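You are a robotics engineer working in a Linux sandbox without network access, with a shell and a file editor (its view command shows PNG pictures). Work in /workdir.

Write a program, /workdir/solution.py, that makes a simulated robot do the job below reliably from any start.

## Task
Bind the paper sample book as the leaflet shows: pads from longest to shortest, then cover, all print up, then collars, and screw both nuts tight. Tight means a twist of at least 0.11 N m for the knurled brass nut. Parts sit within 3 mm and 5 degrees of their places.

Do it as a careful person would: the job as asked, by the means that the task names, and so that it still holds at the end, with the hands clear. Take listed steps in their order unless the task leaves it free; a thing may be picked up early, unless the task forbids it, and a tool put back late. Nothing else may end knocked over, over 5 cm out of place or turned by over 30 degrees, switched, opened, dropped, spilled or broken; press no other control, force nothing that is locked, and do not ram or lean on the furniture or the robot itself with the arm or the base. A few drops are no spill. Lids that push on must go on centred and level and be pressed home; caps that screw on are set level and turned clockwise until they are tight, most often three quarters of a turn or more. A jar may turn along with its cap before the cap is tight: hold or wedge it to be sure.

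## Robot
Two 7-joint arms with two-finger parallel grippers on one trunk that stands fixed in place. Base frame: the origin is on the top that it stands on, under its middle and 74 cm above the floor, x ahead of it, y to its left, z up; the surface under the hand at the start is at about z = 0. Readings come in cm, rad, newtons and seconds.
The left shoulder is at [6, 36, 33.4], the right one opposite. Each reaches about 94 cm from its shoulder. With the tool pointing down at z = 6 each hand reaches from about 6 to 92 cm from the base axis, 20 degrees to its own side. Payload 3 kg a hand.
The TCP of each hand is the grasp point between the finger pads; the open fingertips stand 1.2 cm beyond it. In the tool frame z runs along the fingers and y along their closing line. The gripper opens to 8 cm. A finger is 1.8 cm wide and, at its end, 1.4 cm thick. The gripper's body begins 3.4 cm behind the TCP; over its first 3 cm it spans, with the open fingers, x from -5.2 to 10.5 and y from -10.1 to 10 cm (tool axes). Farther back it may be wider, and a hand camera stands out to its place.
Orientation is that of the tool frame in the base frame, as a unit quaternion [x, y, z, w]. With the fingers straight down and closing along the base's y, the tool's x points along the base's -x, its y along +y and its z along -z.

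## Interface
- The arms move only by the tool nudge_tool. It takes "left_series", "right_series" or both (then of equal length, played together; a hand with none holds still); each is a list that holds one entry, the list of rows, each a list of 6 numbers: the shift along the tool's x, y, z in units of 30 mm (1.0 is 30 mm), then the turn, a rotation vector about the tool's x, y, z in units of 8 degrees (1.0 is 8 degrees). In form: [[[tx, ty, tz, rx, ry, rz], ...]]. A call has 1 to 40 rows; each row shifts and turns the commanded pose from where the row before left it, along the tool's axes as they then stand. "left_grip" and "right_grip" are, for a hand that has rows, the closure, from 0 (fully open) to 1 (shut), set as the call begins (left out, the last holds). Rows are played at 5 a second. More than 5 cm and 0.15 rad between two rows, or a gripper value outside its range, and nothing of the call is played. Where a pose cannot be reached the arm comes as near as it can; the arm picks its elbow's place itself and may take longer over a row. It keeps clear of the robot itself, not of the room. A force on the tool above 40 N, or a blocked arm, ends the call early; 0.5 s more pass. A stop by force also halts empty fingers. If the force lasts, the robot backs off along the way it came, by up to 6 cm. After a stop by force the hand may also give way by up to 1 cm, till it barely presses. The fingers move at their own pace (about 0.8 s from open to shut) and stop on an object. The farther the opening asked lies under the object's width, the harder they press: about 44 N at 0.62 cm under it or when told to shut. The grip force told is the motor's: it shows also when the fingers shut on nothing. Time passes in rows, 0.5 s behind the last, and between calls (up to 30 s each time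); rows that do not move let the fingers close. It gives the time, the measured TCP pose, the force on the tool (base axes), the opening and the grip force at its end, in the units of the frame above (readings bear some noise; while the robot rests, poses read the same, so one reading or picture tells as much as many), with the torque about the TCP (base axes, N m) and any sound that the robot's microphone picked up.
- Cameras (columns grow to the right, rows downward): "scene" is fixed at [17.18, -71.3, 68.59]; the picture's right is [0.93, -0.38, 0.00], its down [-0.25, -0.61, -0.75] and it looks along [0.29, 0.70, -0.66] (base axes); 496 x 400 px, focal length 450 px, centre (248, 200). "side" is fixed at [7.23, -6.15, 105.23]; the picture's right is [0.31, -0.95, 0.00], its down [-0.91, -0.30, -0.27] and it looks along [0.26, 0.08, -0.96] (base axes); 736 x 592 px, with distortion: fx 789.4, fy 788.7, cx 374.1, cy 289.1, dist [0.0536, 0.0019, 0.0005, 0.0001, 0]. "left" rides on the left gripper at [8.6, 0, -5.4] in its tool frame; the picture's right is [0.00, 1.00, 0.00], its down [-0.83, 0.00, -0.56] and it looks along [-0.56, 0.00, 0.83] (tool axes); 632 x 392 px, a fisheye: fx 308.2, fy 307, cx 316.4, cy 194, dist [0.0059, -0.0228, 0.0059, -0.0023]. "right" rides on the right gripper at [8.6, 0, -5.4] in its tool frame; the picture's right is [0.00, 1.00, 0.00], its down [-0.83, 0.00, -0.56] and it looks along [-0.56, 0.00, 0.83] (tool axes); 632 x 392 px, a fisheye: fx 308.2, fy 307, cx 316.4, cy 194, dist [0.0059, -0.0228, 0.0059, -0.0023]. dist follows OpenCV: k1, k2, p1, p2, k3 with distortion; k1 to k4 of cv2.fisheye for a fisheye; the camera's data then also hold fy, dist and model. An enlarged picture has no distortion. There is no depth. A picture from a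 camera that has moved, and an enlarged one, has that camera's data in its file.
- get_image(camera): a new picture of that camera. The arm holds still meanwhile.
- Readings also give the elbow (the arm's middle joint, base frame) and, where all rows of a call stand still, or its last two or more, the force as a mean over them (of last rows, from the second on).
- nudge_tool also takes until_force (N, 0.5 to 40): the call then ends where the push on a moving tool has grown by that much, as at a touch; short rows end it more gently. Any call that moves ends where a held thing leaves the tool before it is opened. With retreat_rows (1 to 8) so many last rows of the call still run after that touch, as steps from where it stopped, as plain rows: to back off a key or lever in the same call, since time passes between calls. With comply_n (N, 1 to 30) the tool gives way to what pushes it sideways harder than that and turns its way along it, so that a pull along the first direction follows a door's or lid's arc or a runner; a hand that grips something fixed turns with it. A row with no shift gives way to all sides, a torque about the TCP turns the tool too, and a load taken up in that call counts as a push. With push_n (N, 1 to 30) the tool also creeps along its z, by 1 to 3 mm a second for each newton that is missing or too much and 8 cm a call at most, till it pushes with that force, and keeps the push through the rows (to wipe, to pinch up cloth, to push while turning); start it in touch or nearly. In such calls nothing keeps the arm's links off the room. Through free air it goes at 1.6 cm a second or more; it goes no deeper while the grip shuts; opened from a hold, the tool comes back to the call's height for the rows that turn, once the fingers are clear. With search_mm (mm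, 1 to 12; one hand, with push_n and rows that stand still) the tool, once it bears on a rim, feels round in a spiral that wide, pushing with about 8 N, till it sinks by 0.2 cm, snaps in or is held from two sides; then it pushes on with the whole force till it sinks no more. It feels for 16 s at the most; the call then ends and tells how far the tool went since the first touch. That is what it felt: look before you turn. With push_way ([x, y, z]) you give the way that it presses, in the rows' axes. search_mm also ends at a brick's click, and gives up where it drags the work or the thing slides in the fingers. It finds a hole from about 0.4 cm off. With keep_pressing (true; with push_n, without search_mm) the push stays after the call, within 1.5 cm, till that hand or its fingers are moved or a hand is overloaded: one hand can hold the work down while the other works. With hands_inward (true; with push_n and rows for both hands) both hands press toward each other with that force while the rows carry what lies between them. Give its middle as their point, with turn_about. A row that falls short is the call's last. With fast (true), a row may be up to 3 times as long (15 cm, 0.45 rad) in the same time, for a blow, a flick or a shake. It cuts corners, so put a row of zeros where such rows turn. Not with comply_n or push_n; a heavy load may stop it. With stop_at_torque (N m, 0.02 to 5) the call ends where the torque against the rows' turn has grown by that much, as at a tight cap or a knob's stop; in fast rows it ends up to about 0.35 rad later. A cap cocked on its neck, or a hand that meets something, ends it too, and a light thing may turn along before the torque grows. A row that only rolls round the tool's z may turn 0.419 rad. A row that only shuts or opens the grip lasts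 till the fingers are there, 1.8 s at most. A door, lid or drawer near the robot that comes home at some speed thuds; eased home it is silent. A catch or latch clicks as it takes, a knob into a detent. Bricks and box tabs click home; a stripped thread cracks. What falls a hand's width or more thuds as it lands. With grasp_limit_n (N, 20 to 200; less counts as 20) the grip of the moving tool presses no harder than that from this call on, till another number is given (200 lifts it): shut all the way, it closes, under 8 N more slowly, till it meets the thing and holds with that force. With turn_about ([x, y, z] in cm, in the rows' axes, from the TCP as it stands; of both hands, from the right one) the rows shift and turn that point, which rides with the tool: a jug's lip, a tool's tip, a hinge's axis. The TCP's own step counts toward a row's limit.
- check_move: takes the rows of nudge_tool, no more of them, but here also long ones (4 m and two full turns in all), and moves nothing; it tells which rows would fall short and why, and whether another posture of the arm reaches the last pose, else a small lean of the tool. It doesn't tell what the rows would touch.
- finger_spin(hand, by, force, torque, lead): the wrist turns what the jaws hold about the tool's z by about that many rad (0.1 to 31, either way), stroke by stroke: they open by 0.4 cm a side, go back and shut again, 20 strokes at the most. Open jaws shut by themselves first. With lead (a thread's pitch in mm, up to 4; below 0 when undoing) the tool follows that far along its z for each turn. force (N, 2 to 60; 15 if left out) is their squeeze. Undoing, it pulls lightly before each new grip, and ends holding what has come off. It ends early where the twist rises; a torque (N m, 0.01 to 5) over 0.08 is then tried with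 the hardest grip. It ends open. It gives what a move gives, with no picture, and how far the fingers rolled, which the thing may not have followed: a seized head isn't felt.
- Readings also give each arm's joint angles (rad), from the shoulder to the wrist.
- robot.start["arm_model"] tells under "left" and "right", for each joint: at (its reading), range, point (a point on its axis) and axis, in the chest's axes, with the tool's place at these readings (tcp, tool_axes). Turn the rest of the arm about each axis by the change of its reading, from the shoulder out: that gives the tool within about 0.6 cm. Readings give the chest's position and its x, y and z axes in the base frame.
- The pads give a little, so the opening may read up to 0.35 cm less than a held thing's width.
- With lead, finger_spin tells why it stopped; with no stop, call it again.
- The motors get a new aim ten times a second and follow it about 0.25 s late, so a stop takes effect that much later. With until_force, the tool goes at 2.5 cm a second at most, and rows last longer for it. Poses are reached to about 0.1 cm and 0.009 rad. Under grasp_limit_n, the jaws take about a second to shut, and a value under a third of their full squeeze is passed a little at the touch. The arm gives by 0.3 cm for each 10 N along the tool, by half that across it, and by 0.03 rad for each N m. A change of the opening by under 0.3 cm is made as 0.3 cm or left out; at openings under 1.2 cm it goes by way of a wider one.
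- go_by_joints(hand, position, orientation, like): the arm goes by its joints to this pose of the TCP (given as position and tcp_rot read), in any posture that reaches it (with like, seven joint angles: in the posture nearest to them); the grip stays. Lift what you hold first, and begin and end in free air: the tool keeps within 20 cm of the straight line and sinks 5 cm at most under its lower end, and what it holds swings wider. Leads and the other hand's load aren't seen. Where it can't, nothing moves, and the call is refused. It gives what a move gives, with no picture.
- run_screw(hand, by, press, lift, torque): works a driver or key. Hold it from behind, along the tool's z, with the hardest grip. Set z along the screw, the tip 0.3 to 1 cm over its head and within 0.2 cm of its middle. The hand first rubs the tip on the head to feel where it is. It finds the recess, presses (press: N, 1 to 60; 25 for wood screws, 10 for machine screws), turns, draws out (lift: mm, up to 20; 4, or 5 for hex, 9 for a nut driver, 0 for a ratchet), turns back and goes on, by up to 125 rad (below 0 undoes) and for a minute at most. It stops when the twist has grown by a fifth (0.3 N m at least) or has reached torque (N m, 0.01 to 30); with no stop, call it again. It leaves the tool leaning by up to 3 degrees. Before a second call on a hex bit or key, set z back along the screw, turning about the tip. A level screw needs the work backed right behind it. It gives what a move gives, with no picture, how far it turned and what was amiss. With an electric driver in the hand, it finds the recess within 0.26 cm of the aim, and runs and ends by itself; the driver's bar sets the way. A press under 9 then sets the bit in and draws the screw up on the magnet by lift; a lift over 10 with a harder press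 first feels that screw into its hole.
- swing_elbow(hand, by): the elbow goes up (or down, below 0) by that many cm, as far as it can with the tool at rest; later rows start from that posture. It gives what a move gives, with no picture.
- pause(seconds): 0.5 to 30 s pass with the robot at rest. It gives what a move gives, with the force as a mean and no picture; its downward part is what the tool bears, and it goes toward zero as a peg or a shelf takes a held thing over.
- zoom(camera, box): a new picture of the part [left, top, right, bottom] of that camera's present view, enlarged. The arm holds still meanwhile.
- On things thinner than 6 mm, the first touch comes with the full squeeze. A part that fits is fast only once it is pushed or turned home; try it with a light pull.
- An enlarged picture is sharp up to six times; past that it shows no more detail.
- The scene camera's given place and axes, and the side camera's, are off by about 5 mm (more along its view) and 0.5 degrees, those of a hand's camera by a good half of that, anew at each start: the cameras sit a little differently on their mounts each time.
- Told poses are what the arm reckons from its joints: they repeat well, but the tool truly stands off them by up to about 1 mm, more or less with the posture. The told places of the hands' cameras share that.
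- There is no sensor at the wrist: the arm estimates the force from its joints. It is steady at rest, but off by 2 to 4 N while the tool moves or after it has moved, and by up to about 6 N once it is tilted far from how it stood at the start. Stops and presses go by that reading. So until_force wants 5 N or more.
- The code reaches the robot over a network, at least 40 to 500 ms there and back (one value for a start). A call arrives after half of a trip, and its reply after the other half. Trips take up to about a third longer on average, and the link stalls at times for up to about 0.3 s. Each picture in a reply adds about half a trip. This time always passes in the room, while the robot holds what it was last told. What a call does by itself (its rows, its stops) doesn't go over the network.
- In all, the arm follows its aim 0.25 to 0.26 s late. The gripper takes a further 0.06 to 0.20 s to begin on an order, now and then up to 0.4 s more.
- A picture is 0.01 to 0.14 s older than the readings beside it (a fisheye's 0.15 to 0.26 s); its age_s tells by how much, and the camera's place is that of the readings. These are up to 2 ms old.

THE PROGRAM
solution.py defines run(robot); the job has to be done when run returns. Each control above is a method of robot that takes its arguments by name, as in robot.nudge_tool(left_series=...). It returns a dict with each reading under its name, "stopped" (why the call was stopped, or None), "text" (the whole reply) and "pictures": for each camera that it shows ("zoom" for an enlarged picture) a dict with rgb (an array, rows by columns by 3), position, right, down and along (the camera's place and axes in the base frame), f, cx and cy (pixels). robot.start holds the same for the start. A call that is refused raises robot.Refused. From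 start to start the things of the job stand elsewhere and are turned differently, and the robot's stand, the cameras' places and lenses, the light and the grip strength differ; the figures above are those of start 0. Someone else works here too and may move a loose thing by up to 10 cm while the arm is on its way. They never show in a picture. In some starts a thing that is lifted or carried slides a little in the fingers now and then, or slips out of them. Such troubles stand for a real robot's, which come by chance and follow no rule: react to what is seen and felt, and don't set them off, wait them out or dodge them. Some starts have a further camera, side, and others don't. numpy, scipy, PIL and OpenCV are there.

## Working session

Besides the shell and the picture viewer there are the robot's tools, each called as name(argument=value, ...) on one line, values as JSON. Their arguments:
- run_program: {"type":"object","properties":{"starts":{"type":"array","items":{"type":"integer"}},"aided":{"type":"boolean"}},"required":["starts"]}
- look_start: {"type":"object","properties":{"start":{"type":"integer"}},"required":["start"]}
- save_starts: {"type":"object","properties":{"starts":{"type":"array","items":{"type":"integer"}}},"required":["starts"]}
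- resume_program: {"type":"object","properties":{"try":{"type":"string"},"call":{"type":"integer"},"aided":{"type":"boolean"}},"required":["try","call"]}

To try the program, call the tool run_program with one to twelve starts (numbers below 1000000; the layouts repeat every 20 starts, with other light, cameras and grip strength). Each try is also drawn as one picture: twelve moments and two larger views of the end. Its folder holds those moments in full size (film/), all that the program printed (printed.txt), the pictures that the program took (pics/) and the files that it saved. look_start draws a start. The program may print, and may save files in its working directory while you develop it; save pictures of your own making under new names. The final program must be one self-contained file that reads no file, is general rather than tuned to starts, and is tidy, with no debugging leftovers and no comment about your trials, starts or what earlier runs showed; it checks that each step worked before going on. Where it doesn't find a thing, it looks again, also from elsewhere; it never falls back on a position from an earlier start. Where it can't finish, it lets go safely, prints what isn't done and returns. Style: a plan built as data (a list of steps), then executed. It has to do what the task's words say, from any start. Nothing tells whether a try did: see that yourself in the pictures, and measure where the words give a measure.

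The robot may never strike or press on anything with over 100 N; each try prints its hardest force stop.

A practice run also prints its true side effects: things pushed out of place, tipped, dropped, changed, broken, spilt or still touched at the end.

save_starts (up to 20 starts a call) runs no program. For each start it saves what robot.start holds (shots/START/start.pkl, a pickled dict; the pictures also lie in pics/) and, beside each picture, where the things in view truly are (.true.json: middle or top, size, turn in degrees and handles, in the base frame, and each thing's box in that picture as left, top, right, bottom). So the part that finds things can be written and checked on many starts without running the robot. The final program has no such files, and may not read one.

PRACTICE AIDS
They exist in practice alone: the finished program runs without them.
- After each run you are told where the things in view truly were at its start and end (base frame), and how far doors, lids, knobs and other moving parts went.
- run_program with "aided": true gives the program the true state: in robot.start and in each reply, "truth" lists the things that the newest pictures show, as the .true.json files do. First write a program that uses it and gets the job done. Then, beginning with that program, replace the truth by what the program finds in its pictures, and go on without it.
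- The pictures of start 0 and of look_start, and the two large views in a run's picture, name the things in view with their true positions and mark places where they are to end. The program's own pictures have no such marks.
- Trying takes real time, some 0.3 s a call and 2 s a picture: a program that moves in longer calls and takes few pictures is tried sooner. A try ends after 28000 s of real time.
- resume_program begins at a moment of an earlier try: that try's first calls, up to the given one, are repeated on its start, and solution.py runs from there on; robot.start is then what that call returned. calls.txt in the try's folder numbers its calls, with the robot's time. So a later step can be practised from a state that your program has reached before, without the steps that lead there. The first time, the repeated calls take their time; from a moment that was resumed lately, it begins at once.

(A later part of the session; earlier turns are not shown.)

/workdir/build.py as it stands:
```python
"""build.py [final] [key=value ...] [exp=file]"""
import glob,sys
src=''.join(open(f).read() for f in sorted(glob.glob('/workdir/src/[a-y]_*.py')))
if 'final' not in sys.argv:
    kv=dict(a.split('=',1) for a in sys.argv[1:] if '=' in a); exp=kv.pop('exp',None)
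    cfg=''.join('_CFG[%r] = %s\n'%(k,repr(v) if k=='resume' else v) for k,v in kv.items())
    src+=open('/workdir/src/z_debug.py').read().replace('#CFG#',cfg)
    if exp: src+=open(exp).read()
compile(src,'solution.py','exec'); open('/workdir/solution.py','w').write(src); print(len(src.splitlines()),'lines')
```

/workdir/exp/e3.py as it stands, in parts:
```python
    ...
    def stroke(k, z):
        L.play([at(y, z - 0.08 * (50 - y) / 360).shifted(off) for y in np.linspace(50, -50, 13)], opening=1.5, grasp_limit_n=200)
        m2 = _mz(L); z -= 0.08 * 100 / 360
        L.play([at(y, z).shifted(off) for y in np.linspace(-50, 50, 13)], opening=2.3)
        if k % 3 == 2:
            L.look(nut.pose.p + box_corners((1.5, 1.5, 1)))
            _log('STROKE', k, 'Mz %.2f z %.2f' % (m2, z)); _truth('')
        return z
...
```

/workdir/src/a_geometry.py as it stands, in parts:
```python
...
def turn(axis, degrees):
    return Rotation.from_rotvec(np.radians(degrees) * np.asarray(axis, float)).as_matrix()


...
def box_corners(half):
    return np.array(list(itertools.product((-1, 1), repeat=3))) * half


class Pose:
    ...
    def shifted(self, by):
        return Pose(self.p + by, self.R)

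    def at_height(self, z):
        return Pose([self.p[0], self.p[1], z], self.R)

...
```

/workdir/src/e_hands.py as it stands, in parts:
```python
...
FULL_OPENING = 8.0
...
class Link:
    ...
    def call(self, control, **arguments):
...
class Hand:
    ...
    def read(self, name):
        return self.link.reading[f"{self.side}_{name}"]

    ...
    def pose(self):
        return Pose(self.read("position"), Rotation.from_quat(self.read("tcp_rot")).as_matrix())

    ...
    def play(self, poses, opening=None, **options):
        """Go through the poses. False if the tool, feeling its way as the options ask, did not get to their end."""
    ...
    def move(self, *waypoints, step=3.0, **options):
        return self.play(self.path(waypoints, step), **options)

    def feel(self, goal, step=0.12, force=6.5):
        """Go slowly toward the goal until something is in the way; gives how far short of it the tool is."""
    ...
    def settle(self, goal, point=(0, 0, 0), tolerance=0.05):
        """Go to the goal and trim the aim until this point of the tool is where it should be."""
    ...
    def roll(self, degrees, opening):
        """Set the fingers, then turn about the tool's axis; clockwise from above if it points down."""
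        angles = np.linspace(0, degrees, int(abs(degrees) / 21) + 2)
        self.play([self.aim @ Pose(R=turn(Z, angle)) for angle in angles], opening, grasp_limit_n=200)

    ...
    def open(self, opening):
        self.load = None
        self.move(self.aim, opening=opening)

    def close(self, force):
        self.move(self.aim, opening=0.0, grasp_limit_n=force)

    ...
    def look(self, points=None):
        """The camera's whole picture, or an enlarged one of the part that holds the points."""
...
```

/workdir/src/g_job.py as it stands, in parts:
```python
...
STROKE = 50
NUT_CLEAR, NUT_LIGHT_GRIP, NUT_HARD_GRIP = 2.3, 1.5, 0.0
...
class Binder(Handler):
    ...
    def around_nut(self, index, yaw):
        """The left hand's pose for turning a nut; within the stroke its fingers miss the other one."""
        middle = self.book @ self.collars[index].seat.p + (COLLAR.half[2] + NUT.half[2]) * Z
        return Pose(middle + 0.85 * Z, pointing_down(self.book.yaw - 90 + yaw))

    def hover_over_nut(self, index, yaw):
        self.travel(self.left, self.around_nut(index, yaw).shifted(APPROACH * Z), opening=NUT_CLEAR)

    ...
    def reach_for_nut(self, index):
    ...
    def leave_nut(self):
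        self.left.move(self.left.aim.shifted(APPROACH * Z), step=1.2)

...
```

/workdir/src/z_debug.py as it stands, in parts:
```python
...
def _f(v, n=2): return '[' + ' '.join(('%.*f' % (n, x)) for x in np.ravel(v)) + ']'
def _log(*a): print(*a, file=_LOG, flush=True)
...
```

View /tmp/a.jpg

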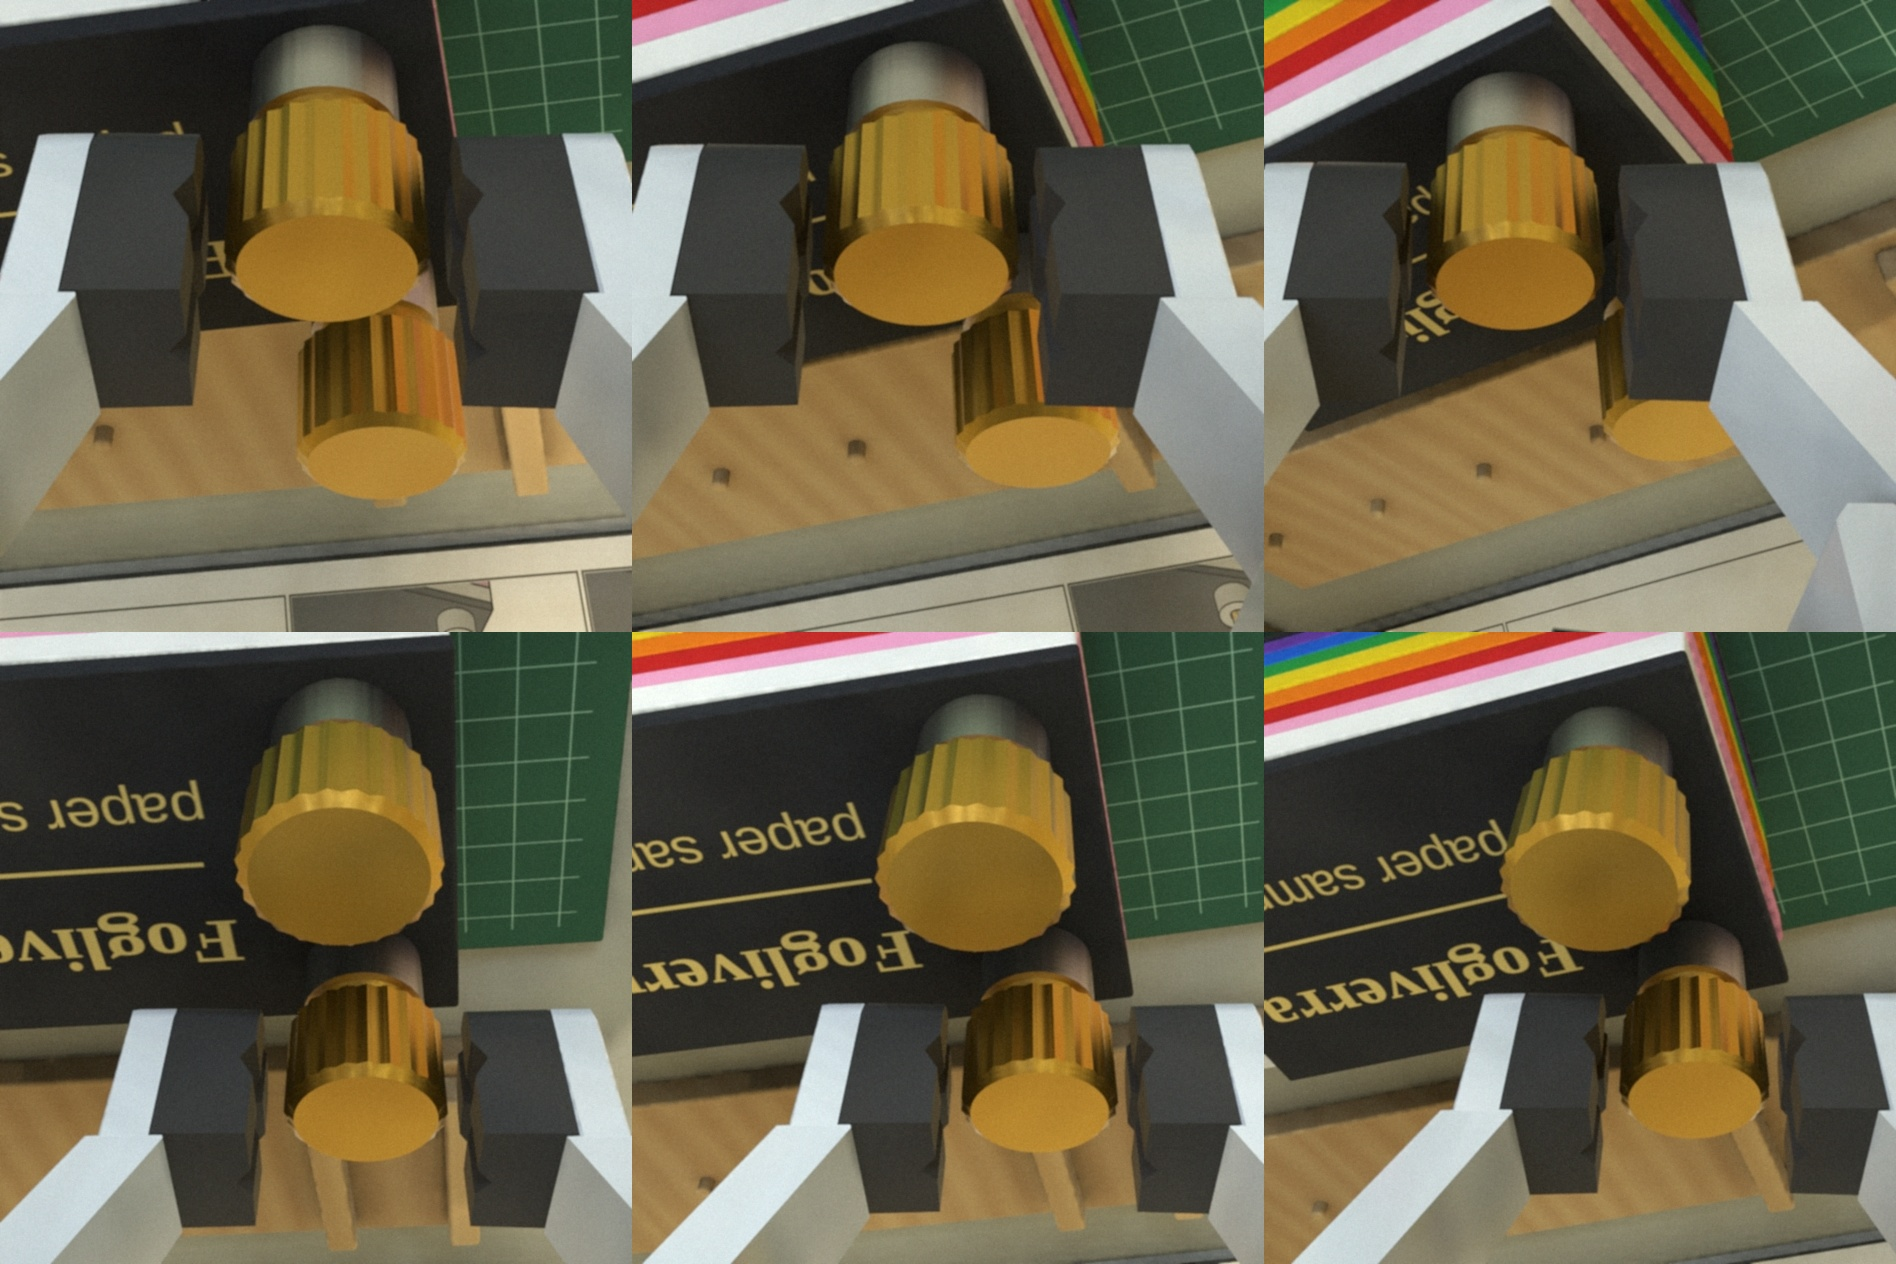

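```bash
cd /workdir; cat > exp/e7.py <<'EOF'

def _mz(h): return h.read('moment')[2]
_V = []
def _yaws(b, i, tag=''):
    v = b.left.look(b.nuts[i].pose.p + box_corners((1.2, 1.2, 1)))
    T = [t for t in _S.get('truth') or [] if 'nut' in t['name'] and np.linalg.norm((b.book @ b.nuts[i].seat.p - t['centre'])[:2]) < 1.5]
    B = [t['yaw'] for t in _S.get('truth') or [] if 'back' in t['name']]
    y = T[0]['yaw'] if T else np.nan
    _V.append(dict(rgb=cv2.imencode('.png', v.rgb)[1], free=cv2.imencode('.png', v.free)[1], p=v.camera.p, R=v.camera.R, focal=v.focal, centre=v.centre, dist=v.dist,
                   nut=b.nuts[i].pose.p, i=i, yaw=y, tag=tag, tool=(b.left.pose.p, b.left.pose.R)))
    pickle.dump(_V, open('views.pkl', 'wb'))
    return y, (B or [np.nan])[0]
def _stroke(b, i, tag):
    L = b.left
    L.roll(2 * STROKE, 0.0); L.roll(-2 * STROKE, NUT_CLEAR)
    _log('  TT', tag, i, _yaws(b, i, 'stroke'))
def _holds(b, i, tag, n=6, wait=3):
    L = b.left
    for k in range(n):
        L.roll(6, 0.0); m0 = _mz(L); o = L.opening; y0 = _yaws(b, i, 'hold0')
        L.link.call('pause', seconds=wait); m1 = _mz(L); y1 = _yaws(b, i, 'hold1')
        L.open(NUT_CLEAR); m2 = _mz(L)
        _log('  TT hold', tag, i, y0, y1, 'first %.2f mean %.2f base %.2f o%.2f' % (m0 - m2, m1 - m2, m2, o))
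    L.roll(-6 * n, NUT_CLEAR)
    _log('  TT after holds', i, _yaws(b, i, 'stroke'))
def _slow(b, i):
    L = b.left
    L.play([L.aim @ Pose(R=turn(Z, a)) for a in np.linspace(0, 72, 80)], 0.0, grasp_limit_n=200); L.roll(-72, NUT_CLEAR)
    _log('  TT slow', i, _yaws(b, i, 'stroke'))
def _pressed(b, i, push):
    L = b.left; top = L.aim
    short = L.feel(L.aim.shifted(-1.5 * Z)); z = L.pose.p[2]
    L.play([L.aim @ Pose(R=turn(Z, a)) for a in (0, 0, 0, 0, *np.linspace(0, 2 * STROKE, 11))], 0.0, grasp_limit_n=200, push_n=push)
    _log('  TT pushed: short %.2f z %.2f -> %.2f' % (short, z, L.pose.p[2]), _f(L.read('force'), 0), L.link.reading['text'][-300:].replace('\n', ' '))
    L.aim = L.pose
    L.move(L.aim.shifted(0.1 * Z), opening=NUT_CLEAR); L.move(L.aim.at_height(top.p[2]), step=0.5)
    L.roll(-2 * STROKE, NUT_CLEAR); L.settle(b.around_nut(i, STROKE))
    _log('  TT pressed', push, i, _yaws(b, i, 'stroke'))
def _experiment(b):
    L = b.left
    b.hover_over_nut(0, STROKE)
    b.right.close(20); b.right.open(6.0)
    for i, n in ((0, 2), (1, 3), (0, 2), (1, 2)):
        b.reach_for_nut(i); _log('  TT reach', i, _yaws(b, i, 'stroke'))
        for k in range(n): _stroke(b, i, 'quick')
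        if (i, n) != (1, 2): b.leave_nut()
    for i in (1, 0):
        if i == 0: b.reach_for_nut(0); _log('  TT reach', i, _yaws(b, i, 'stroke')); _stroke(b, i, 'quick'); _stroke(b, i, 'quick')
        _holds(b, i, 'before'); _slow(b, i)
        try:
            for push in (20, 30): _pressed(b, i, push)
        except Setback: b.leave_nut(); b.reach_for_nut(i)
        _holds(b, i, 'after')
        b.leave_nut()
    b.right.open(FULL_OPENING)
EOF
python3 build.py resume=052_start211/state16.pkl exp=exp/e7.py pics=False limit=2100; nproc
```

```text
2164 lines
2
```

resume_program(try="052_start211", call=771, aided=true)

```text
start 211: the program ran to its end; ended at 1529 s after 200 calls; force stops 1, the hardest at 40 N; side effects: book back is still touched; book nut is still touched; picture: runs/054_start211/film.png
truly, at the start (base frame, cm): back board with posts middle [29.5, -3.0, 3.9], turned -90.0 degrees; purple paper pad middle [32.2, 25.5, 1.9], turned -90.0 degrees; blue paper pad middle [40.8, -31.5, 1.9], turned -90.0 degrees; green paper pad middle [23.6, -31.5, 1.9], turned -90.0 degrees; yellow paper pad middle [49.4, 25.5, 1.9], turned -90.0 degrees; orange paper pad middle [49.4, -31.5, 1.9], turned -90.0 degrees; red paper pad middle [23.6, 25.5, 1.9], turned -90.0 degrees; pink paper pad middle [40.8, 25.5, 1.9], turned -90.0 degrees; white paper pad middle [32.2, -31.5, 1.9], turned -90.0 degrees; front cover middle [44.0, 5.5, 1.8], turned -90.0 degrees; steel collar middle [49.9, -16.9, 0.4], turned 30.0 degrees; steel collar middle [45.4, -8.5, 1.2], turned -55.0 degrees; knurled brass nut middle [49.6, 6.4, 0.7], turned -151.0 degrees; knurled brass nut middle [39.3, -6.1, 0.7], turned -85.0 degrees; sample book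 leaflet middle [62.6, -3.0, 13.3], turned -90.0 degrees; left pad board middle [36.5, 25.5, 0.8], turned -90.0 degrees
truly, at the end (base frame, cm): back board with posts middle [29.7, -2.4, 3.9], turned -93.0 degrees; purple paper pad middle [29.7, -2.2, 1.0], turned -93.0 degrees; blue paper pad middle [29.8, -1.5, 1.6], turned -93.0 degrees; green paper pad middle [29.8, -0.8, 2.2], turned -93.0 degrees; yellow paper pad middle [29.8, -0.1, 2.8], turned -93.0 degrees; orange paper pad middle [29.9, 0.6, 3.4], turned -93.0 degrees; red paper pad middle [30.0, 1.3, 4.0], turned -93.0 degrees; pink paper pad middle [30.0, 2.0, 4.5], turned -93.0 degrees; white paper pad middle [29.9, 2.7, 5.1], turned -94.0 degrees; front cover middle [30.0, 3.4, 5.6], turned -93.0 degrees; steel collar middle [32.0, 6.3, 6.1], turned -20.0 degrees; steel collar middle [28.4, 6.5, 6.1], turned -109.0 degrees; knurled brass nut middle [28.4, 6.5, 7.3], turned 107.0 degrees; knurled brass nut middle [32.0, 6.3, 7.2], turned 128.0 degrees; green work mat middle [29.5, -3.0, 0.2], turned -90.0 degrees; cover board middle [44.0, -3.0, 0.8], turned -90.0 degrees
```

```bash
cd /workdir; grep -E "TT|NOISE|SETBACK|Error|STOP" runs/054_start211/log.txt | cut -c1-260; tail -30 runs/054_start211/log.txt | cut -c1-200
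```

```text
  TT reach 0 (-154.0, -91.0)
  TT quick 0 (-178.0, -92.0)
  TT quick 0 (-178.0, -92.0)
  TT reach 1 (-37.0, -92.0)
  TT quick 1 (-120.0, -92.0)
  TT quick 1 (-125.0, -92.0)
  TT quick 1 (-127.0, -92.0)
  TT reach 0 (-178.0, -92.0)
  TT quick 0 (157.0, -92.0)
  TT quick 0 (156.0, -93.0)
  TT reach 1 (-127.0, -93.0)
  TT quick 1 (-134.0, -93.0)
  TT quick 1 (-136.0, -93.0)
  TT hold before 1 (-137.0, -93.0) (-137.0, -93.0) first 0.16 mean 0.05 base 0.03 o1.68
  TT hold before 1 (-137.0, -93.0) (-137.0, -93.0) first 0.15 mean 0.06 base -0.03 o1.70
  TT hold before 1 (-137.0, -93.0) (-137.0, -93.0) first 0.12 mean 0.09 base 0.02 o1.73
  TT hold before 1 (-137.0, -93.0) (-137.0, -93.0) first 0.04 mean -0.04 base -0.01 o1.74
  TT hold before 1 (-137.0, -93.0) (-137.0, -93.0) first -0.01 mean -0.01 base 0.01 o1.73
  TT hold before 1 (-137.0, -93.0) (-137.0, -93.0) first -0.04 mean -0.04 base 0.07 o1.70
  TT after holds 1 (-137.0, -93.0)
  TT slow 1 (-138.0, -93.0)
  #869 l feel t1374.6 r1010 [31.82 5.73 7.00] y47 p-0 o2.27/0 F[1 0 -0] M[-0.14 0.14 0.13] STOP stopped in row 13 (left hand): the force on the tool changed by as much as was asked; the    
  #870 l feel t1376.1 r1024 [31.82 5.73 7.00] y47 p-0 o2.27/0 F[-0 0 -1] M[-0.13 0.02 0.08] STOP stopped in row 3 (left hand): the force on the tool changed by as much as was asked; the c   
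  TT pushed: short 0.34 z 7.00 -> 6.97 [-2 4 21] right_gripper_force: 0.6 right_joint angles: [-1.082, -0.634, 2.086, 2.775, 2.101, 0.813, -2.436] right_elbow: [1.99, -13.2, 56.49] left joints allow a turn about the tool's z of: [4.363, -2.793] chest position:
  TT pressed 20 1 (128.0, -93.0)
  #883 l feel t1396.5 r1185 [31.81 5.76 6.98] y47 p0 o2.30/0 F[1 -1 2] M[0.19 0.22 0.12] STOP stopped in row 13 (left hand): the force on the tool changed by as much as was asked; the    
  #885 l  t1399.2 r1206 [31.75 5.80 6.99] y47 p-0 o1.78/20 F[-2 1 2] M[0.01 0.11 0.05] STOP stopped in row 1 (left hand): the force on the tool passed its limit at 40 N (the readings   
!! SETBACK the left hand did not get through: stopped in row 1 (left hand): the force on the tool passed its limit at 40 N (the readings are from after the stop); the commanded pose is now the measured one
  TT hold after 1 (129.0, -92.0) (129.0, -92.0) first 0.10 mean 0.02 base 0.07 o1.74
  TT hold after 1 (129.0, -92.0) (129.0, -92.0) first 0.05 mean -0.01 base 0.06 o1.74
  TT hold after 1 (129.0, -92.0) (129.0, -92.0) first 0.03 mean -0.02 base 0.03 o1.73
  TT hold after 1 (129.0, -92.0) (129.0, -92.0) first -0.04 mean -0.02 base 0.02 o1.68
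  TT hold after 1 (128.0, -93.0) (128.0, -93.0) first 0.14 mean 0.11 base 0.01 o1.68
  TT hold after 1 (128.0, -93.0) (128.0, -93.0) first 0.15 mean 0.12 base 0.01 o1.71
  TT after holds 1 (128.0, -93.0)
  TT reach 0 (156.0, -93.0)
  TT quick 0 (116.0, -93.0)
  TT quick 0 (109.0, -93.0)
  TT hold before 0 (109.0, -93.0) (110.0, -93.0) first -0.04 mean -0.05 base -0.06 o1.68
  TT hold before 0 (109.0, -93.0) (109.0, -93.0) first 0.13 mean 0.09 base -0.03 o1.68
  TT hold before 0 (109.0, -93.0) (109.0, -93.0) first 0.07 mean 0.06 base -0.01 o1.71
  TT hold before 0 (109.0, -93.0) (109.0, -93.0) first 0.09 mean 0.05 base -0.02 o1.73
  TT hold before 0 (109.0, -93.0) (109.0, -93.0) first 0.06 mean 0.02 base -0.01 o1.74
  TT hold before 0 (109.0, -93.0) (109.0, -93.0) first 0.02 mean -0.06 base 0.09 o1.73
  TT after holds 0 (109.0, -93.0)
  TT quick 0 (109.0, -93.0)
  #938 l roll t1469.0 r1665 [28.37 6.47 8.17] y41 p-0 o1.68/20 F[-3 -0 1] M[-0.02 -0.17 -0.10]    
  #940 r  t1473.1 r1701 [29.41 -11.48 2.10] y89 p-25 o5.98/0 F[-2 -2 2] M[0.09 -0.17 -0.08]    
  #942 l open t1474.5 r1712 [28.38 6.47 8.16] y41 p0 o2.27/0 F[-3 -0 0] M[-0.02 -0.16 -0.06]    
  TT hold before 0 (109.0, -93.0) (110.0, -93.0) first -0.04 mean -0.05 base -0.06 o1.68
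  #943 l roll t1475.8 r1721 [28.38 6.48 8.16] y35 p0 o1.68/20 F[-1 -0 1] M[-0.08 -0.07 0.10]    
  #945 r  t1479.8 r1756 [29.41 -11.48 2.10] y89 p-25 o5.98/0 F[-3 -2 2] M[0.08 -0.18 -0.09]    
  #947 l open t1481.3 r1769 [28.38 6.48 8.15] y35 p0 o2.27/0 F[-1 -0 1] M[-0.06 -0.10 -0.03]    
  TT hold before 0 (109.0, -93.0) (109.0, -93.0) first 0.13 mean 0.09 base -0.03 o1.68
  #948 l roll t1482.6 r1780 [28.39 6.48 8.15] y29 p0 o1.71/20 F[-1 -2 0] M[0.13 0.11 0.06]    
  #950 r  t1486.6 r1813 [29.40 -11.48 2.10] y89 p-25 o5.98/0 F[-3 -2 2] M[0.09 -0.19 -0.10]    
  #952 l open t1488.3 r1827 [28.40 6.48 8.15] y29 p0 o2.30/0 F[-1 -2 -0] M[0.12 0.08 -0.01]    
  TT hold before 0 (109.0, -93.0) (109.0, -93.0) first 0.07 mean 0.06 base -0.01 o1.71
  #953 l roll t1489.6 r1837 [28.36 6.48 8.15] y23 p0 o1.73/20 F[2 1 -1] M[0.03 0.02 0.07]    
  #955 r  t1493.6 r1872 [29.40 -11.48 2.10] y89 p-25 o5.98/0 F[-3 -2 2] M[0.06 -0.19 -0.09]    
  #957 l open t1495.1 r1883 [28.37 6.48 8.15] y23 p0 o2.34/0 F[-0 -0 -1] M[0.03 0.03 -0.02]    
  TT hold before 0 (109.0, -93.0) (109.0, -93.0) first 0.09 mean 0.05 base -0.02 o1.73
  #958 l roll t1496.6 r1893 [28.38 6.48 8.15] y17 p0 o1.74/20 F[1 -1 -0] M[0.06 0.15 0.05]    
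  #960 r  t1500.6 r1929 [29.41 -11.48 2.10] y89 p-25 o5.98/1 F[-3 -2 2] M[0.07 -0.17 -0.09]    
  #962 l open t1502.0 r1941 [28.38 6.48 8.14] y17 p0 o2.34/0 F[1 -1 -0] M[0.07 0.14 -0.01]    
  TT hold before 0 (109.0, -93.0) (109.0, -93.0) first 0.06 mean 0.02 base -0.01 o1.74
  #963 l roll t1503.3 r1951 [28.39 6.48 8.14] y11 p0 o1.73/20 F[-1 2 1] M[-0.16 0.04 0.11]    
  #965 r  t1507.4 r1987 [29.41 -11.48 2.10] y89 p-25 o5.98/1 F[-3 -2 2] M[0.09 -0.18 -0.09]    
  #967 l open t1509.3 r2002 [28.39 6.48 8.14] y11 p0 o2.32/0 F[-1 2 1] M[-0.16 0.02 0.09]    
  TT hold before 0 (109.0, -93.0) (109.0, -93.0) first 0.02 mean -0.06 base 0.09 o1.73
  #968 l roll t1510.6 r2010 [28.37 6.49 8.14] y47 p0 o2.32/0 F[-2 -1 -1] M[0.13 -0.20 -0.01]    
  TT after holds 0 (109.0, -93.0)
  #970 l  t1519.8 r2094 [28.34 6.48 8.13] y11 p0 o1.73/20 F[-2 0 0] M[-0.04 -0.03 -0.03]    
  #971 l  t1528.5 r2171 [28.37 6.49 8.12] y-26 p0 o1.73/20 F[-1 2 0] M[-0.18 -0.05 0.08]    
== END real 2171 rss 168 MB
```

```bash
cd /workdir
cat src/a_geometry.py src/b_shapes.py | head -210; cat dev.py | head -60
```

```text
"""Bind the paper sample book: stack pads and cover on the posts, add the collars, screw the nuts tight.

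All lengths are in cm. Everything is located with the hand cameras, by fitting edge models of
the known parts to the pictures. The left hand assembles; the right hand steadies the book and
fetches what the left cannot reach.
"""
import itertools
from collections import namedtuple
from functools import cached_property

import cv2
import numpy as np
from scipy.optimize import least_squares
from scipy.spatial.transform import Rotation

X, Y, Z = np.eye(3)


# ---------------------------------------------------------------------------------- geometry

def turn(axis, degrees):
    return Rotation.from_rotvec(np.radians(degrees) * np.asarray(axis, float)).as_matrix()


def rotvec(R):
    return Rotation.from_matrix(R).as_rotvec()


def unit(v):
    return v / np.maximum(np.linalg.norm(v, axis=-1, keepdims=True), 1e-9)


def angle_between(a, b):
    return np.degrees(np.arccos(np.clip(unit(a) @ unit(b), -1, 1)))


def heading(v):
    return np.degrees(np.arctan2(v[1], v[0]))


def wrap(degrees, middle=0.0):
    return (degrees - middle + 180) % 360 - 180 + middle


def aligning(a, b):
    """The smallest rotation that turns direction a into direction b."""
    return turn(unit(np.cross(a, b) + 1e-7 * Y), angle_between(a, b))


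def pointing_down(yaw, pitch=0.0):
    """Tool axes. At yaw 0 the camera is toward -x; pitch leans the wrist away from the camera."""
    return turn(Z, yaw) @ np.diag([-1.0, 1.0, -1.0]) @ turn(Y, pitch)


def box_corners(half):
    return np.array(list(itertools.product((-1, 1), repeat=3))) * half


class Pose:
    def __init__(self, p=(0, 0, 0), R=np.eye(3)):
        self.p, self.R = np.array(p, float), np.array(R, float)

    def __matmul__(self, other):
        if isinstance(other, Pose):
            return Pose(self @ other.p, self.R @ other.R)
        return np.asarray(other, float) @ self.R.T + self.p

    @property
    def inverse(self):
        return Pose(-self.R.T @ self.p, self.R.T)

    @property
    def yaw(self):
        return heading(self.R[:, 0])

    @property
    def tilt(self):
        return angle_between(self.R[:, 2], Z)

    def shifted(self, by):
        return Pose(self.p + by, self.R)

    def at_height(self, z):
        return Pose([self.p[0], self.p[1], z], self.R)

    def turned(self, R, about):
        return Pose(about + R @ (self.p - about), R @ self.R)


def level(p, yaw):
    return Pose(p, turn(Z, yaw))


def end_for_end(pose):
    return pose @ Pose(R=turn(Z, 180))


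def overturned(pose):
    return pose @ Pose(R=turn(X, 180))


# ------------------------------------------------------------------------------------ shapes
# A shape lists, in its own frame, points on the edges that an eye may see, with their directions.

def segment(a, b, spacing):
    a, b = np.array(a, float), np.array(b, float)
    n = max(1, round(np.linalg.norm(b - a) / spacing))
    points = a + (b - a) * ((np.arange(n) + 0.5) / n)[:, None]
    return np.hstack([points, np.tile(unit(b - a), (n, 1))])


def rectangle(centre, half, spacing):
    corners = centre + np.array([(1, 1, 0), (-1, 1, 0), (-1, -1, 0), (1, -1, 0), (1, 1, 0)]) * half
    return np.vstack([segment(a, b, spacing) for a, b in zip(corners, corners[1:])])


def circle(centre, radius, n):
    t = (np.arange(n) + 0.5) * 2 * np.pi / n
    c, s, o = np.cos(t), np.sin(t), np.zeros(n)
    return np.column_stack([centre[0] + radius * c, centre[1] + radius * s, centre[2] + o, -s, c, o])


class Shape:
    def visible_edges(self, eye):
        edges = self.edges(eye)
        steps = np.geomspace(0.05, 2.0, 16)[:, None, None]
        sight = edges[:, :3] + steps * unit(eye - edges[:, :3])
        return edges[~self.contains(sight).any(axis=0)]


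class Slab(Shape):
    """A box about its middle, long along x, with through holes and with ribs (x, y, half sizes, height) on its top."""

    def __init__(self, length, width, thickness, holes=(), ribs=()):
        self.half = np.array([length, width, thickness]) / 2
        self.holes = np.array(holes, float).reshape(-1, 2)
        self.ribs = [(np.array([x, y, (thickness + c) / 2]), np.array([a, b, c / 2])) for x, y, a, b, c in ribs]
        spacing = max(0.3, (length + width) / 80)
        parts = [rectangle(side * self.half * Z, self.half, spacing) for side in (1, -1)]
        parts += [circle((*hole, side * self.half[2]), HOLE_RADIUS, 20) for side in (1, -1) for hole in self.holes]
        parts += [rectangle(middle + half * Z, half, spacing) for middle, half in self.ribs]
        self.outline = np.vstack(parts)

    def edges(self, eye):
        return self.outline

    def contains(self, points):
        inside = (np.abs(points) < self.half - 0.008).all(axis=-1)
        for hole in self.holes:
            inside &= np.linalg.norm(points[..., :2] - hole, axis=-1) > HOLE_RADIUS + 0.008
        return inside


class Holes(Shape):
    """The upper rims of a sheet's two holes, about the point midway between them."""

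    def visible_edges(self, eye):
        return np.vstack([circle((0, y, 0), HOLE_RADIUS, 20) for y in POST_OFFSETS])


class Turned(Shape):
    """A solid of revolution about z, from a rising (z, radius) profile, bored from below."""

    def __init__(self, profile, bore=0.0, bore_top=-np.inf):
        self.z, self.r = np.array(profile, float).T
        self.bore, self.bore_top = bore, bore_top
        self.half = np.array([self.r.max(), self.r.max(), np.ptp(self.z) / 2])
        rings = list(profile) + [(z, bore) for z in self.z[[0, -1]] if z <= bore_top]
        self.rings = np.vstack([circle((0, 0, z), r, int(12 + 28 * r)) for z, r in rings])

    def edges(self, eye):
        parts = [self.rings]
        for z0, z1, r0, r1 in zip(self.z, self.z[1:], self.r, self.r[1:]):
            if r0 == r1 and np.hypot(*eye[:2]) > r0:
                half_angle = np.arccos(r0 / np.hypot(*eye[:2]))
                for t in np.arctan2(eye[1], eye[0]) + np.array([-half_angle, half_angle]):
                    x, y = r0 * np.cos(t), r0 * np.sin(t)
                    parts.append(segment((x, y, z0), (x, y, z1), 0.12))
        return np.vstack(parts)

    def contains(self, points):
        r, z = np.linalg.norm(points[..., :2], axis=-1), points[..., 2]
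        bored = (r < self.bore + 0.008) & (z < self.bore_top + 0.01)
        return (r < np.interp(z, self.z, self.r) - 0.008) & (z > self.z[0]) & (z < self.z[-1]) & ~bored

    def contacts(self, direction):
        """Where a flat jaw touches it that comes from this direction."""
        along = self.rings[:, :3] @ direction
        return self.rings[along > along.max() - 0.04, :3]


class Group(Shape):
    def __init__(self, *members):
        self.members = members
        self.half = np.max([shape.half + np.abs(offset) for shape, offset in members], axis=0)

    def edges(self, eye):
        return np.vstack([s.edges(eye - o) + np.r_[o, 0, 0, 0] for s, o in self.members])

    def contains(self, points):
        return np.any([s.contains(points - o) for s, o in self.members], axis=0)


import glob,pickle,time,sys,os
_src=''.join(open(f).read() for f in sorted(glob.glob('/workdir/src/[a-y]_*.py')))
exec(compile(_src,'src','exec'))
from mont import mont
np.set_printoptions(precision=3,suppress=True,linewidth=200)
def load(f): return pickle.load(open(sorted(glob.glob(f))[0],'rb'))
def mkview(c,mount=None):
    cam=Pose(c['position'],Rotation.from_matrix(np.column_stack([c['right'],c['down'],c['along']])).as_matrix())
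    if mount is not None: cam=cam@mount
    v=View(c['rgb'],cam,np.array([c['f'],c.get('fy',c['f'])]),np.array([c['cx'],c['cy']])-0.5,c.get('dist'))
    if c.get('dist') is not None: v.free[c['rgb'].max(axis=2)<6]=0
    return v
def draw(view,items,crop=None,w=None):
    im=view.rgb[...,::-1].copy(); k=1
    allp=[]
    if crop is not None:
        pts=np.vstack([view.project(p@s.visible_edges(p.inverse@view.camera.p)[:,:3]) for s,p in items])
        c=(pts.min(0)+pts.max(0))/2; h=np.ptp(pts,axis=0).max()/2*crop+2; k=(w or 400)/(2*h)
        M=np.array([[k,0,-k*(c[0]-h)],[0,k,-k*(c[1]-h)]]); im=cv2.warpAffine(im,M,((w or 400),)*2,flags=cv2.INTER_CUBIC)
    else: M=np.array([[1,0,0],[0,1,0.]])
    for (s,p),col in zip(items,itertools.cycle([(255,0,255),(255,255,0),(0,255,255),(0,0,255)])):
        for u in view.drawn(s,p)[1]:
            q=M@np.r_[u,1]; cv2.circle(im,(int(q[0]*16),int(q[1]*16)),14,col,-1,cv2.LINE_AA,4)
    return im
def label(im,t):
    cv2.putText(im,t,(3,14),0,0.45,(0,0,0),3); cv2.putText(im,t,(3,14),0,0.45,(255,255,255),1); return im
def tr(c,n): return [t for t in c['truth0'] if n in t['name']]
```

```bash
cd /workdir; cat src/d_vision.py
```

```text
# ------------------------------------------------------------------------------------ vision

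Match = namedtuple("Match", "pose score")

FIXED = 1e-3
LOOSE = (1, 1, 1, 12, 12, 6)
ROUGHLY = (0.3, 0.3, 0.3, 12, 12, 12)
LEVEL = (1, 1, 1, FIXED, FIXED, 4)
LYING_FLAT = (1, 1, FIXED, FIXED, FIXED, 4)


class View:
    """A picture with its camera. `free` marks the pixels that the hand itself does not cover."""

    def __init__(self, rgb, camera, focal, centre, dist=None):
        self.rgb, self.camera, self.focal, self.centre, self.dist = rgb, camera, focal, centre, dist
        self.free = np.ones(rgb.shape[:2], np.uint8)

    def project(self, points):
        d = (np.asarray(points, float) - self.camera.p) @ self.camera.R
        if self.dist is None:
            return self.centre + self.focal * d[..., :2] / np.maximum(d[..., 2:], 0.05)
        theta = np.arctan2(np.linalg.norm(d[..., :2], axis=-1, keepdims=True), d[..., 2:])
        theta = np.minimum(theta, 1.4)
        bent = theta * (1 + sum(k * theta ** (2 * i + 2) for i, k in enumerate(self.dist)))
        return self.centre + self.focal * bent * unit(d[..., :2])

    def scale_at(self, point):
        """Pixels per cm."""
        across = self.project(point + 0.1 * self.camera.R[:, :2].T) - self.project(point)
        return 10 * np.linalg.norm(across, axis=1).min()

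    def point_at(self, pixel, z):
        ray = self.camera.R @ np.append((pixel - self.centre) / self.focal, 1)
        return self.camera.p + ray * (z - self.camera.p[2]) / ray[2]

    @staticmethod
    def sample(image, pixels):
        if len(pixels) == 0:
            return np.zeros(0)
        grid = np.asarray(pixels, np.float32).reshape(len(pixels), -1, 2)
        values = cv2.remap(image, grid[..., 0], grid[..., 1], cv2.INTER_LINEAR)
        return values.reshape(np.shape(pixels)[:-1] + image.shape[2:])

    def sees(self, points):
        return self.sample(self.free, self.project(points)) > 0

    def cover(self, corners):
        """Mark what lies within the outline of these points as hidden."""
        outline = cv2.convexHull(np.clip(self.project(corners), -4000, 4000).astype(np.int32))
        cv2.fillConvexPoly(self.free, outline, 0)

    def without(self, outlines):
        view = View(self.rgb, self.camera, self.focal, self.centre, self.dist)
        view.free = self.free.copy()
        for corners in outlines:
            view.cover(corners)
        return view

    def from_above(self, middle, size, scale):
        """The same sight as a camera that looks straight down would have it, at so many pixels per cm."""
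        camera = Pose(self.camera.p, np.diag([1.0, -1.0, -1.0]))
        width, height = (np.array(size) * scale).astype(int)
        centre = np.array([width, height]) / 2 - scale * ((middle - camera.p) @ camera.R)[:2]
        u, v = np.meshgrid(np.arange(width) - width / 2, np.arange(height) - height / 2)
        pixels = self.project(middle + (u[..., None] * X - v[..., None] * Y) / scale)
        blur = 0.4 * self.scale_at(middle) / scale
        rgb = cv2.GaussianBlur(self.rgb, (0, 0), blur) if blur > 0.5 else self.rgb
        view = View(self.sample(rgb, pixels), camera, np.full(2, scale * (camera.p[2] - middle[2])), centre)
        view.free = self.sample(self.free, pixels)
        return view

    @cached_property
    def edge_field(self):
        """Squared colour gradient, as a vector at twice its angle so that the sign drops out."""
        image = cv2.GaussianBlur(np.log(self.rgb.astype(np.float32) + 20), (0, 0), 0.9)
        grey = image.mean(axis=2, keepdims=True)
        image = grey + 1.6 * (image - grey)
        gx, gy = (cv2.Sobel(image, cv2.CV_32F, *d, scale=1 / 8) for d in ((1, 0), (0, 1)))
        field = np.dstack([(gx * gx - gy * gy).sum(axis=2), 2 * (gx * gy).sum(axis=2)])
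        return field * cv2.erode(self.free, np.ones((7, 7), np.uint8))[..., None]

    @cached_property
    def faint(self):
        """The gradient of an edge that is just worth noticing."""
        strength = np.sqrt(np.linalg.norm(self.edge_field, axis=2))
        return max(0.012, 2.5 * np.median(strength[strength > 0]))

    @cached_property
    def soft_field(self):
        """The edge field with all clear edges made alike, and a little blurred."""
        field = self.edge_field / (np.linalg.norm(self.edge_field, axis=2, keepdims=True) + self.faint ** 2)
        return cv2.split(cv2.GaussianBlur(field, (0, 0), 1.2))

    @cached_property
    def tints(self):
        return tint(self.rgb)

    def colour_share(self, colour, points):
        alike = likeness(self.sample(self.tints, self.project(points)), colour)
        return np.average(alike, weights=self.sees(points) + 1e-6)

    def colour_contrast(self, thing, pose, rivals=()):
        """How much more a flat thing's colour shows just inside its outline than outside, and than rival colours."""
        t = np.linspace(-1, 1, 15)
        rim = np.array([(a, b, 0) for side in (-1, 1) for s in t for a, b in ((side, s), (s, side))])
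        inside, outside = (pose @ (rim * (thing.half + margin)) for margin in (-0.6, 1.0))
        shares = [self.colour_share(colour, inside) for colour in (thing.colour, *rivals)]
        return 2 * shares[0] - max(shares) - 0.5 * self.colour_share(thing.colour, outside)

    def patch_of(self, colour, near):
        """The pixels of a patch of this colour: a large one, close to the point."""
        unlike = [np.square(self.tints - tint(other)).sum(axis=2) for other in (colour, *PALETTE)]
        mask = cv2.morphologyEx((unlike[0] == np.min(unlike, axis=0)) * self.free, cv2.MORPH_OPEN, np.ones((5, 5)))
        _, labels, stats, middles = cv2.connectedComponentsWithStats(mask)
        scale = self.scale_at(near)
        areas, offsets = stats[:, 4] / scale ** 2, (middles - self.project(near)) / scale
        merit = np.minimum(areas, 60) / (36 + np.square(offsets).sum(axis=1))
        merit[0] = 0
        return np.argwhere(labels == merit.argmax())[:, ::-1]

    def drawn(self, shape, pose, anywhere=False):
        """The shape's visible edge points, their pixels and their normals in the picture."""
        edges = shape.visible_edges(pose.inverse @ self.camera.p)
        if not anywhere:
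            edges = edges[self.sees(pose @ edges[:, :3])]
        points = pose @ edges[:, :3]
        pixels = self.project(points)
        along = unit(self.project(points + 0.02 * edges[:, 3:] @ pose.R.T) - pixels)
        return points, pixels, along[:, ::-1] * [1, -1]

    def nearest_edges(self, pixels, normals, reach):
        """Offsets along the normals to the likeliest edges within reach pixels, and how clear they are."""
        offsets = np.linspace(-reach, reach, 2 * int(reach + 1) + 1)
        field = self.sample(self.edge_field, pixels[:, None] + offsets[:, None] * normals[:, None])
        strength = np.sqrt(np.maximum(0, (field * doubled(normals)[:, None]).sum(axis=2)))
        before, here, after = strength[:, :-2], strength[:, 1:-1], strength[:, 2:]
        clarity = here ** 2 / (here ** 2 + self.faint ** 2) * ((here >= before) & (here > after))
        best = (clarity * here ** 0.25 * np.exp(-1.5 * (offsets[1:-1] / reach) ** 2)).argmax(axis=1)
        at = np.arange(len(pixels)), best
        vertex = 0.5 * (before[at] - after[at]) / np.minimum(before[at] - 2 * here[at] + after[at], -1e-9)
        return offsets[best + 1] + np.clip(vertex, -0.5, 0.5) * (offsets[1] - offsets[0]), clarity[at]


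def doubled(normals):
    return np.column_stack([normals[:, 0] ** 2 - normals[:, 1] ** 2, 2 * normals[:, 0] * normals[:, 1]])


def two_directions(normals):
    """Split edge points into those that run along the outline's main direction and the others."""
    directions = doubled(normals)
    major = directions @ directions.mean(axis=0) > 0
    return [major, ~major] if 0 < major.sum() < len(major) else [major | True] * 2


def tint(rgb):
    """Two axes of hue that hardly change with the light and, counting for little, the brightness."""
    rgb = np.asarray(rgb, np.float32)
    brightness = rgb.max(axis=-1, keepdims=True) + 30
    hue = rgb @ np.array([[0.71, -0.71, 0], [0.41, 0.41, -0.82]], np.float32).T / brightness
    return np.concatenate([hue, 0.2 * np.log(brightness)], axis=-1)


def likeness(tints, colour):
    return np.exp(-0.5 * ((tints - tint(colour)) ** 2).sum(axis=-1) / 0.1 ** 2)


def fit(views, shape, pose, freedom, reach, axes=np.eye(3)):
    """Move the shape onto the edges in the views.

    freedom: the expected error of the given pose along (cm) and about (degrees) the axes.
    reach: how far (cm) to look for edges at first. The score is the share of edges confirmed.
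    """
    stiffness = 1 / np.r_[freedom[:3], np.radians(freedom[3:])] ** 2
    scales = [view.scale_at(pose.p) for view in views]
    moved, score = np.zeros(6), 0.0
    for width in np.repeat(np.geomspace(max(reach, 0.07), 0.07, 4), 3):
        normal, gradient, confirmed = np.diag(stiffness), -stiffness * moved, []
        for view, scale in zip(views, scales):
            points, pixels, normals = view.drawn(shape, pose)
            if len(points) < 12:
                continue
            span = max(width * scale, 2.5)
            offsets, clarity = view.nearest_edges(pixels, normals, span)
            motions = [a for a in axes.T] + [np.cross(a, points - pose.p) for a in axes.T]
            J = np.column_stack([((view.project(points + 1e-3 * m) - pixels) * normals).sum(axis=1) * 1e3
                                 for m in motions])
            weights = clarity / (1 + (2.5 * offsets / span) ** 2) / (0.5 * span) ** 2
            normal, gradient = normal + J.T @ (weights[:, None] * J), gradient + J.T @ (weights * offsets)
            close = clarity * np.exp(-0.5 * (offsets / max(0.035 * scale, 1.0)) ** 2)
            confirmed.append(0.5 * close.mean() + 0.5 * min(close[group].mean() for group in two_directions(normals)))
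        if not confirmed:
            return Match(pose, 0.0)
        step = np.linalg.solve(normal, gradient)
        moved += step
        pose = Pose(pose.p + axes @ step[:3], Rotation.from_rotvec(axes @ step[3:]).as_matrix() @ pose.R)
        score = float(np.mean(confirmed))
    return Match(pose, score)


def poses_by_colour(views, thing, guess):
    """Poses in which a sheet would just cover the patches of its colour near the guess; the best first."""
    def pose_of(x):
        return Pose(x[:3], Rotation.from_euler("ZYX", 10 * x[3:], degrees=True).as_matrix())

    def misfit(x):
        corners = pose_of(x) @ thing.corners
        gaps = [((view.project(corners) @ compass).max(axis=0) - extent) / scale for view, extent, scale in patches]
        return np.concatenate([*gaps, [3 * min(corners[:, 2].min(), 0)]])

    compass = circle((0, 0, 0), 1, 24)[:, :2].T
    patches = [(view, (view.patch_of(thing.colour, guess.p) @ compass).max(axis=0), view.scale_at(guess.p))
               for view in views]
    starts = [np.r_[guess.p[:2], 3, np.array(angles) / 10]
              for angles in itertools.product(guess.yaw + np.array([0, 60, 120]), (-25, 25), (-30, 30))]
    results = [least_squares(misfit, start, loss="soft_l1", f_scale=0.15, max_nfev=25) for start in starts]
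    poses = [pose_of(result.x) for result in sorted(results, key=lambda result: result.cost)]
    return [pose if pose.tilt < 90 else overturned(pose) for pose in poses]


def holes_shown(view, thing, pose):
    """How clearly the holes of a sheet show where this pose has them."""
    return fit([view], Holes(), pose @ Pose(thing.mouth * (1, 1, -1)), (0.2, 0.2, FIXED, FIXED, FIXED, 2), 0.2).score


def shows_print(view, thing, pose):
    """Whether a sheet shows lettering toward the end that has no holes: a line with fine strokes all along it."""
    along, across = np.meshgrid(np.arange(0.3, 4.5, 0.05), np.arange(-2.2, 2.2, 0.05), indexing="ij")
    zone = pose @ np.dstack([along - thing.half[0], across, np.full_like(along, thing.half[2])])
    image = np.log(view.sample(view.rgb, view.project(zone)).mean(axis=2) + 20)
    fine, coarse = (cv2.GaussianBlur(image, (0, 0), sigmaX=sigma, sigmaY=2) for sigma in (1, 5))
    return np.median(np.abs(fine - coarse), axis=1).max() > 0.018


def sweep(view, shape, pose, colour=None):
    """Slide the shape, at the height and turn of the pose, over a view from above; gives a score for each pixel.

    Edges of both directions have to be there, so that a mere straight line scores low.
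    """
    _, pixels, normals = view.drawn(shape, pose, anywhere=True)
    size = max(view.free.shape)
    offsets = np.round(np.clip(pixels - view.project(pose.p), -size, size)).astype(int)
    half = np.abs(offsets).max() + 5
    directions, agreement = doubled(normals), []
    for group in two_directions(normals):
        kernel = np.zeros((2 * half + 1, 2 * half + 1, 2), np.float32)
        np.add.at(kernel, (offsets[group, 1] + half, offsets[group, 0] + half), directions[group] / group.sum())
        agreement.append(sum(correlate(*pair) for pair in zip(view.soft_field, cv2.split(kernel))))
    score = 0.65 * np.minimum(*agreement) + 0.35 * np.maximum(*agreement)
    if colour is not None:
        body = np.zeros(kernel.shape[:2], np.float32)
        cv2.fillConvexPoly(body, cv2.convexHull((offsets + half).astype(np.int32)), 1)
        ring = cv2.dilate(body, np.ones((11, 11))) - body
        score += 0.35 * correlate(likeness(view.tints, colour) * view.free, body / body.sum() - 0.5 * ring / ring.sum())
    return score


def correlate(image, kernel):
    return cv2.filter2D(image, -1, kernel, borderType=cv2.BORDER_CONSTANT)


def peak(view, score, pose):
    v, u = np.unravel_index(score.argmax(), score.shape)
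    return Match(Pose(view.point_at(np.array([u, v]), pose.p[2]), pose.R), float(score[v, u]))


def search(view, shape, poses, colour, count, apart):
    """The likeliest places of the shape in a view from above; the poses give its heights and turns."""
    scores = np.array([sweep(view, shape, pose, colour) for pose in poses])
    score, index = scores.max(axis=0), scores.argmax(axis=0)
    found = []
    for _ in range(count):
        v, u = np.unravel_index(score.argmax(), score.shape)
        found.append(peak(view, score, poses[index[v, u]]))
        cv2.circle(score, (int(u), int(v)), int(apart * view.scale_at(poses[0].p)), -9, -1)
    return found


def likeliest(view, shape, poses, colour=None, bonus=0.0):
    """Each of the poses, slid to where it suits a view from above best; the best first."""
    matches = [peak(view, sweep(view, shape, pose, colour) + bonus, pose) for pose in poses]
    return sorted(matches, key=lambda match: -match.score)


def best_of(matches):
    return max(matches, key=lambda match: match.score)


def identify(views, shape, poses, freedom, play, good, axes=np.eye(3), colour=None):
    """Fit the shape from the first pose. Unless that turns out good, try all poses, each slid by up to `play` cm."""
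    best = fit(views, shape, poses[0], freedom, 0.25, axes)
    if best.score >= good:
        return best
    size = 2 * (np.linalg.norm(shape.half) + play) + 1
    patch = views[0].from_above(poses[0].p, (size, size), np.clip(200 / size, 9, 26))
    near = np.zeros(patch.free.shape, np.float32)
    cv2.circle(near, (len(near) // 2,) * 2, int(play * len(near) / size), 1, -1)
    starts = likeliest(patch, shape, poses, colour, bonus=near)[:8]
    return best_of([best] + [fit(views, shape, start.pose, freedom, 0.25, axes) for start in starts])
```

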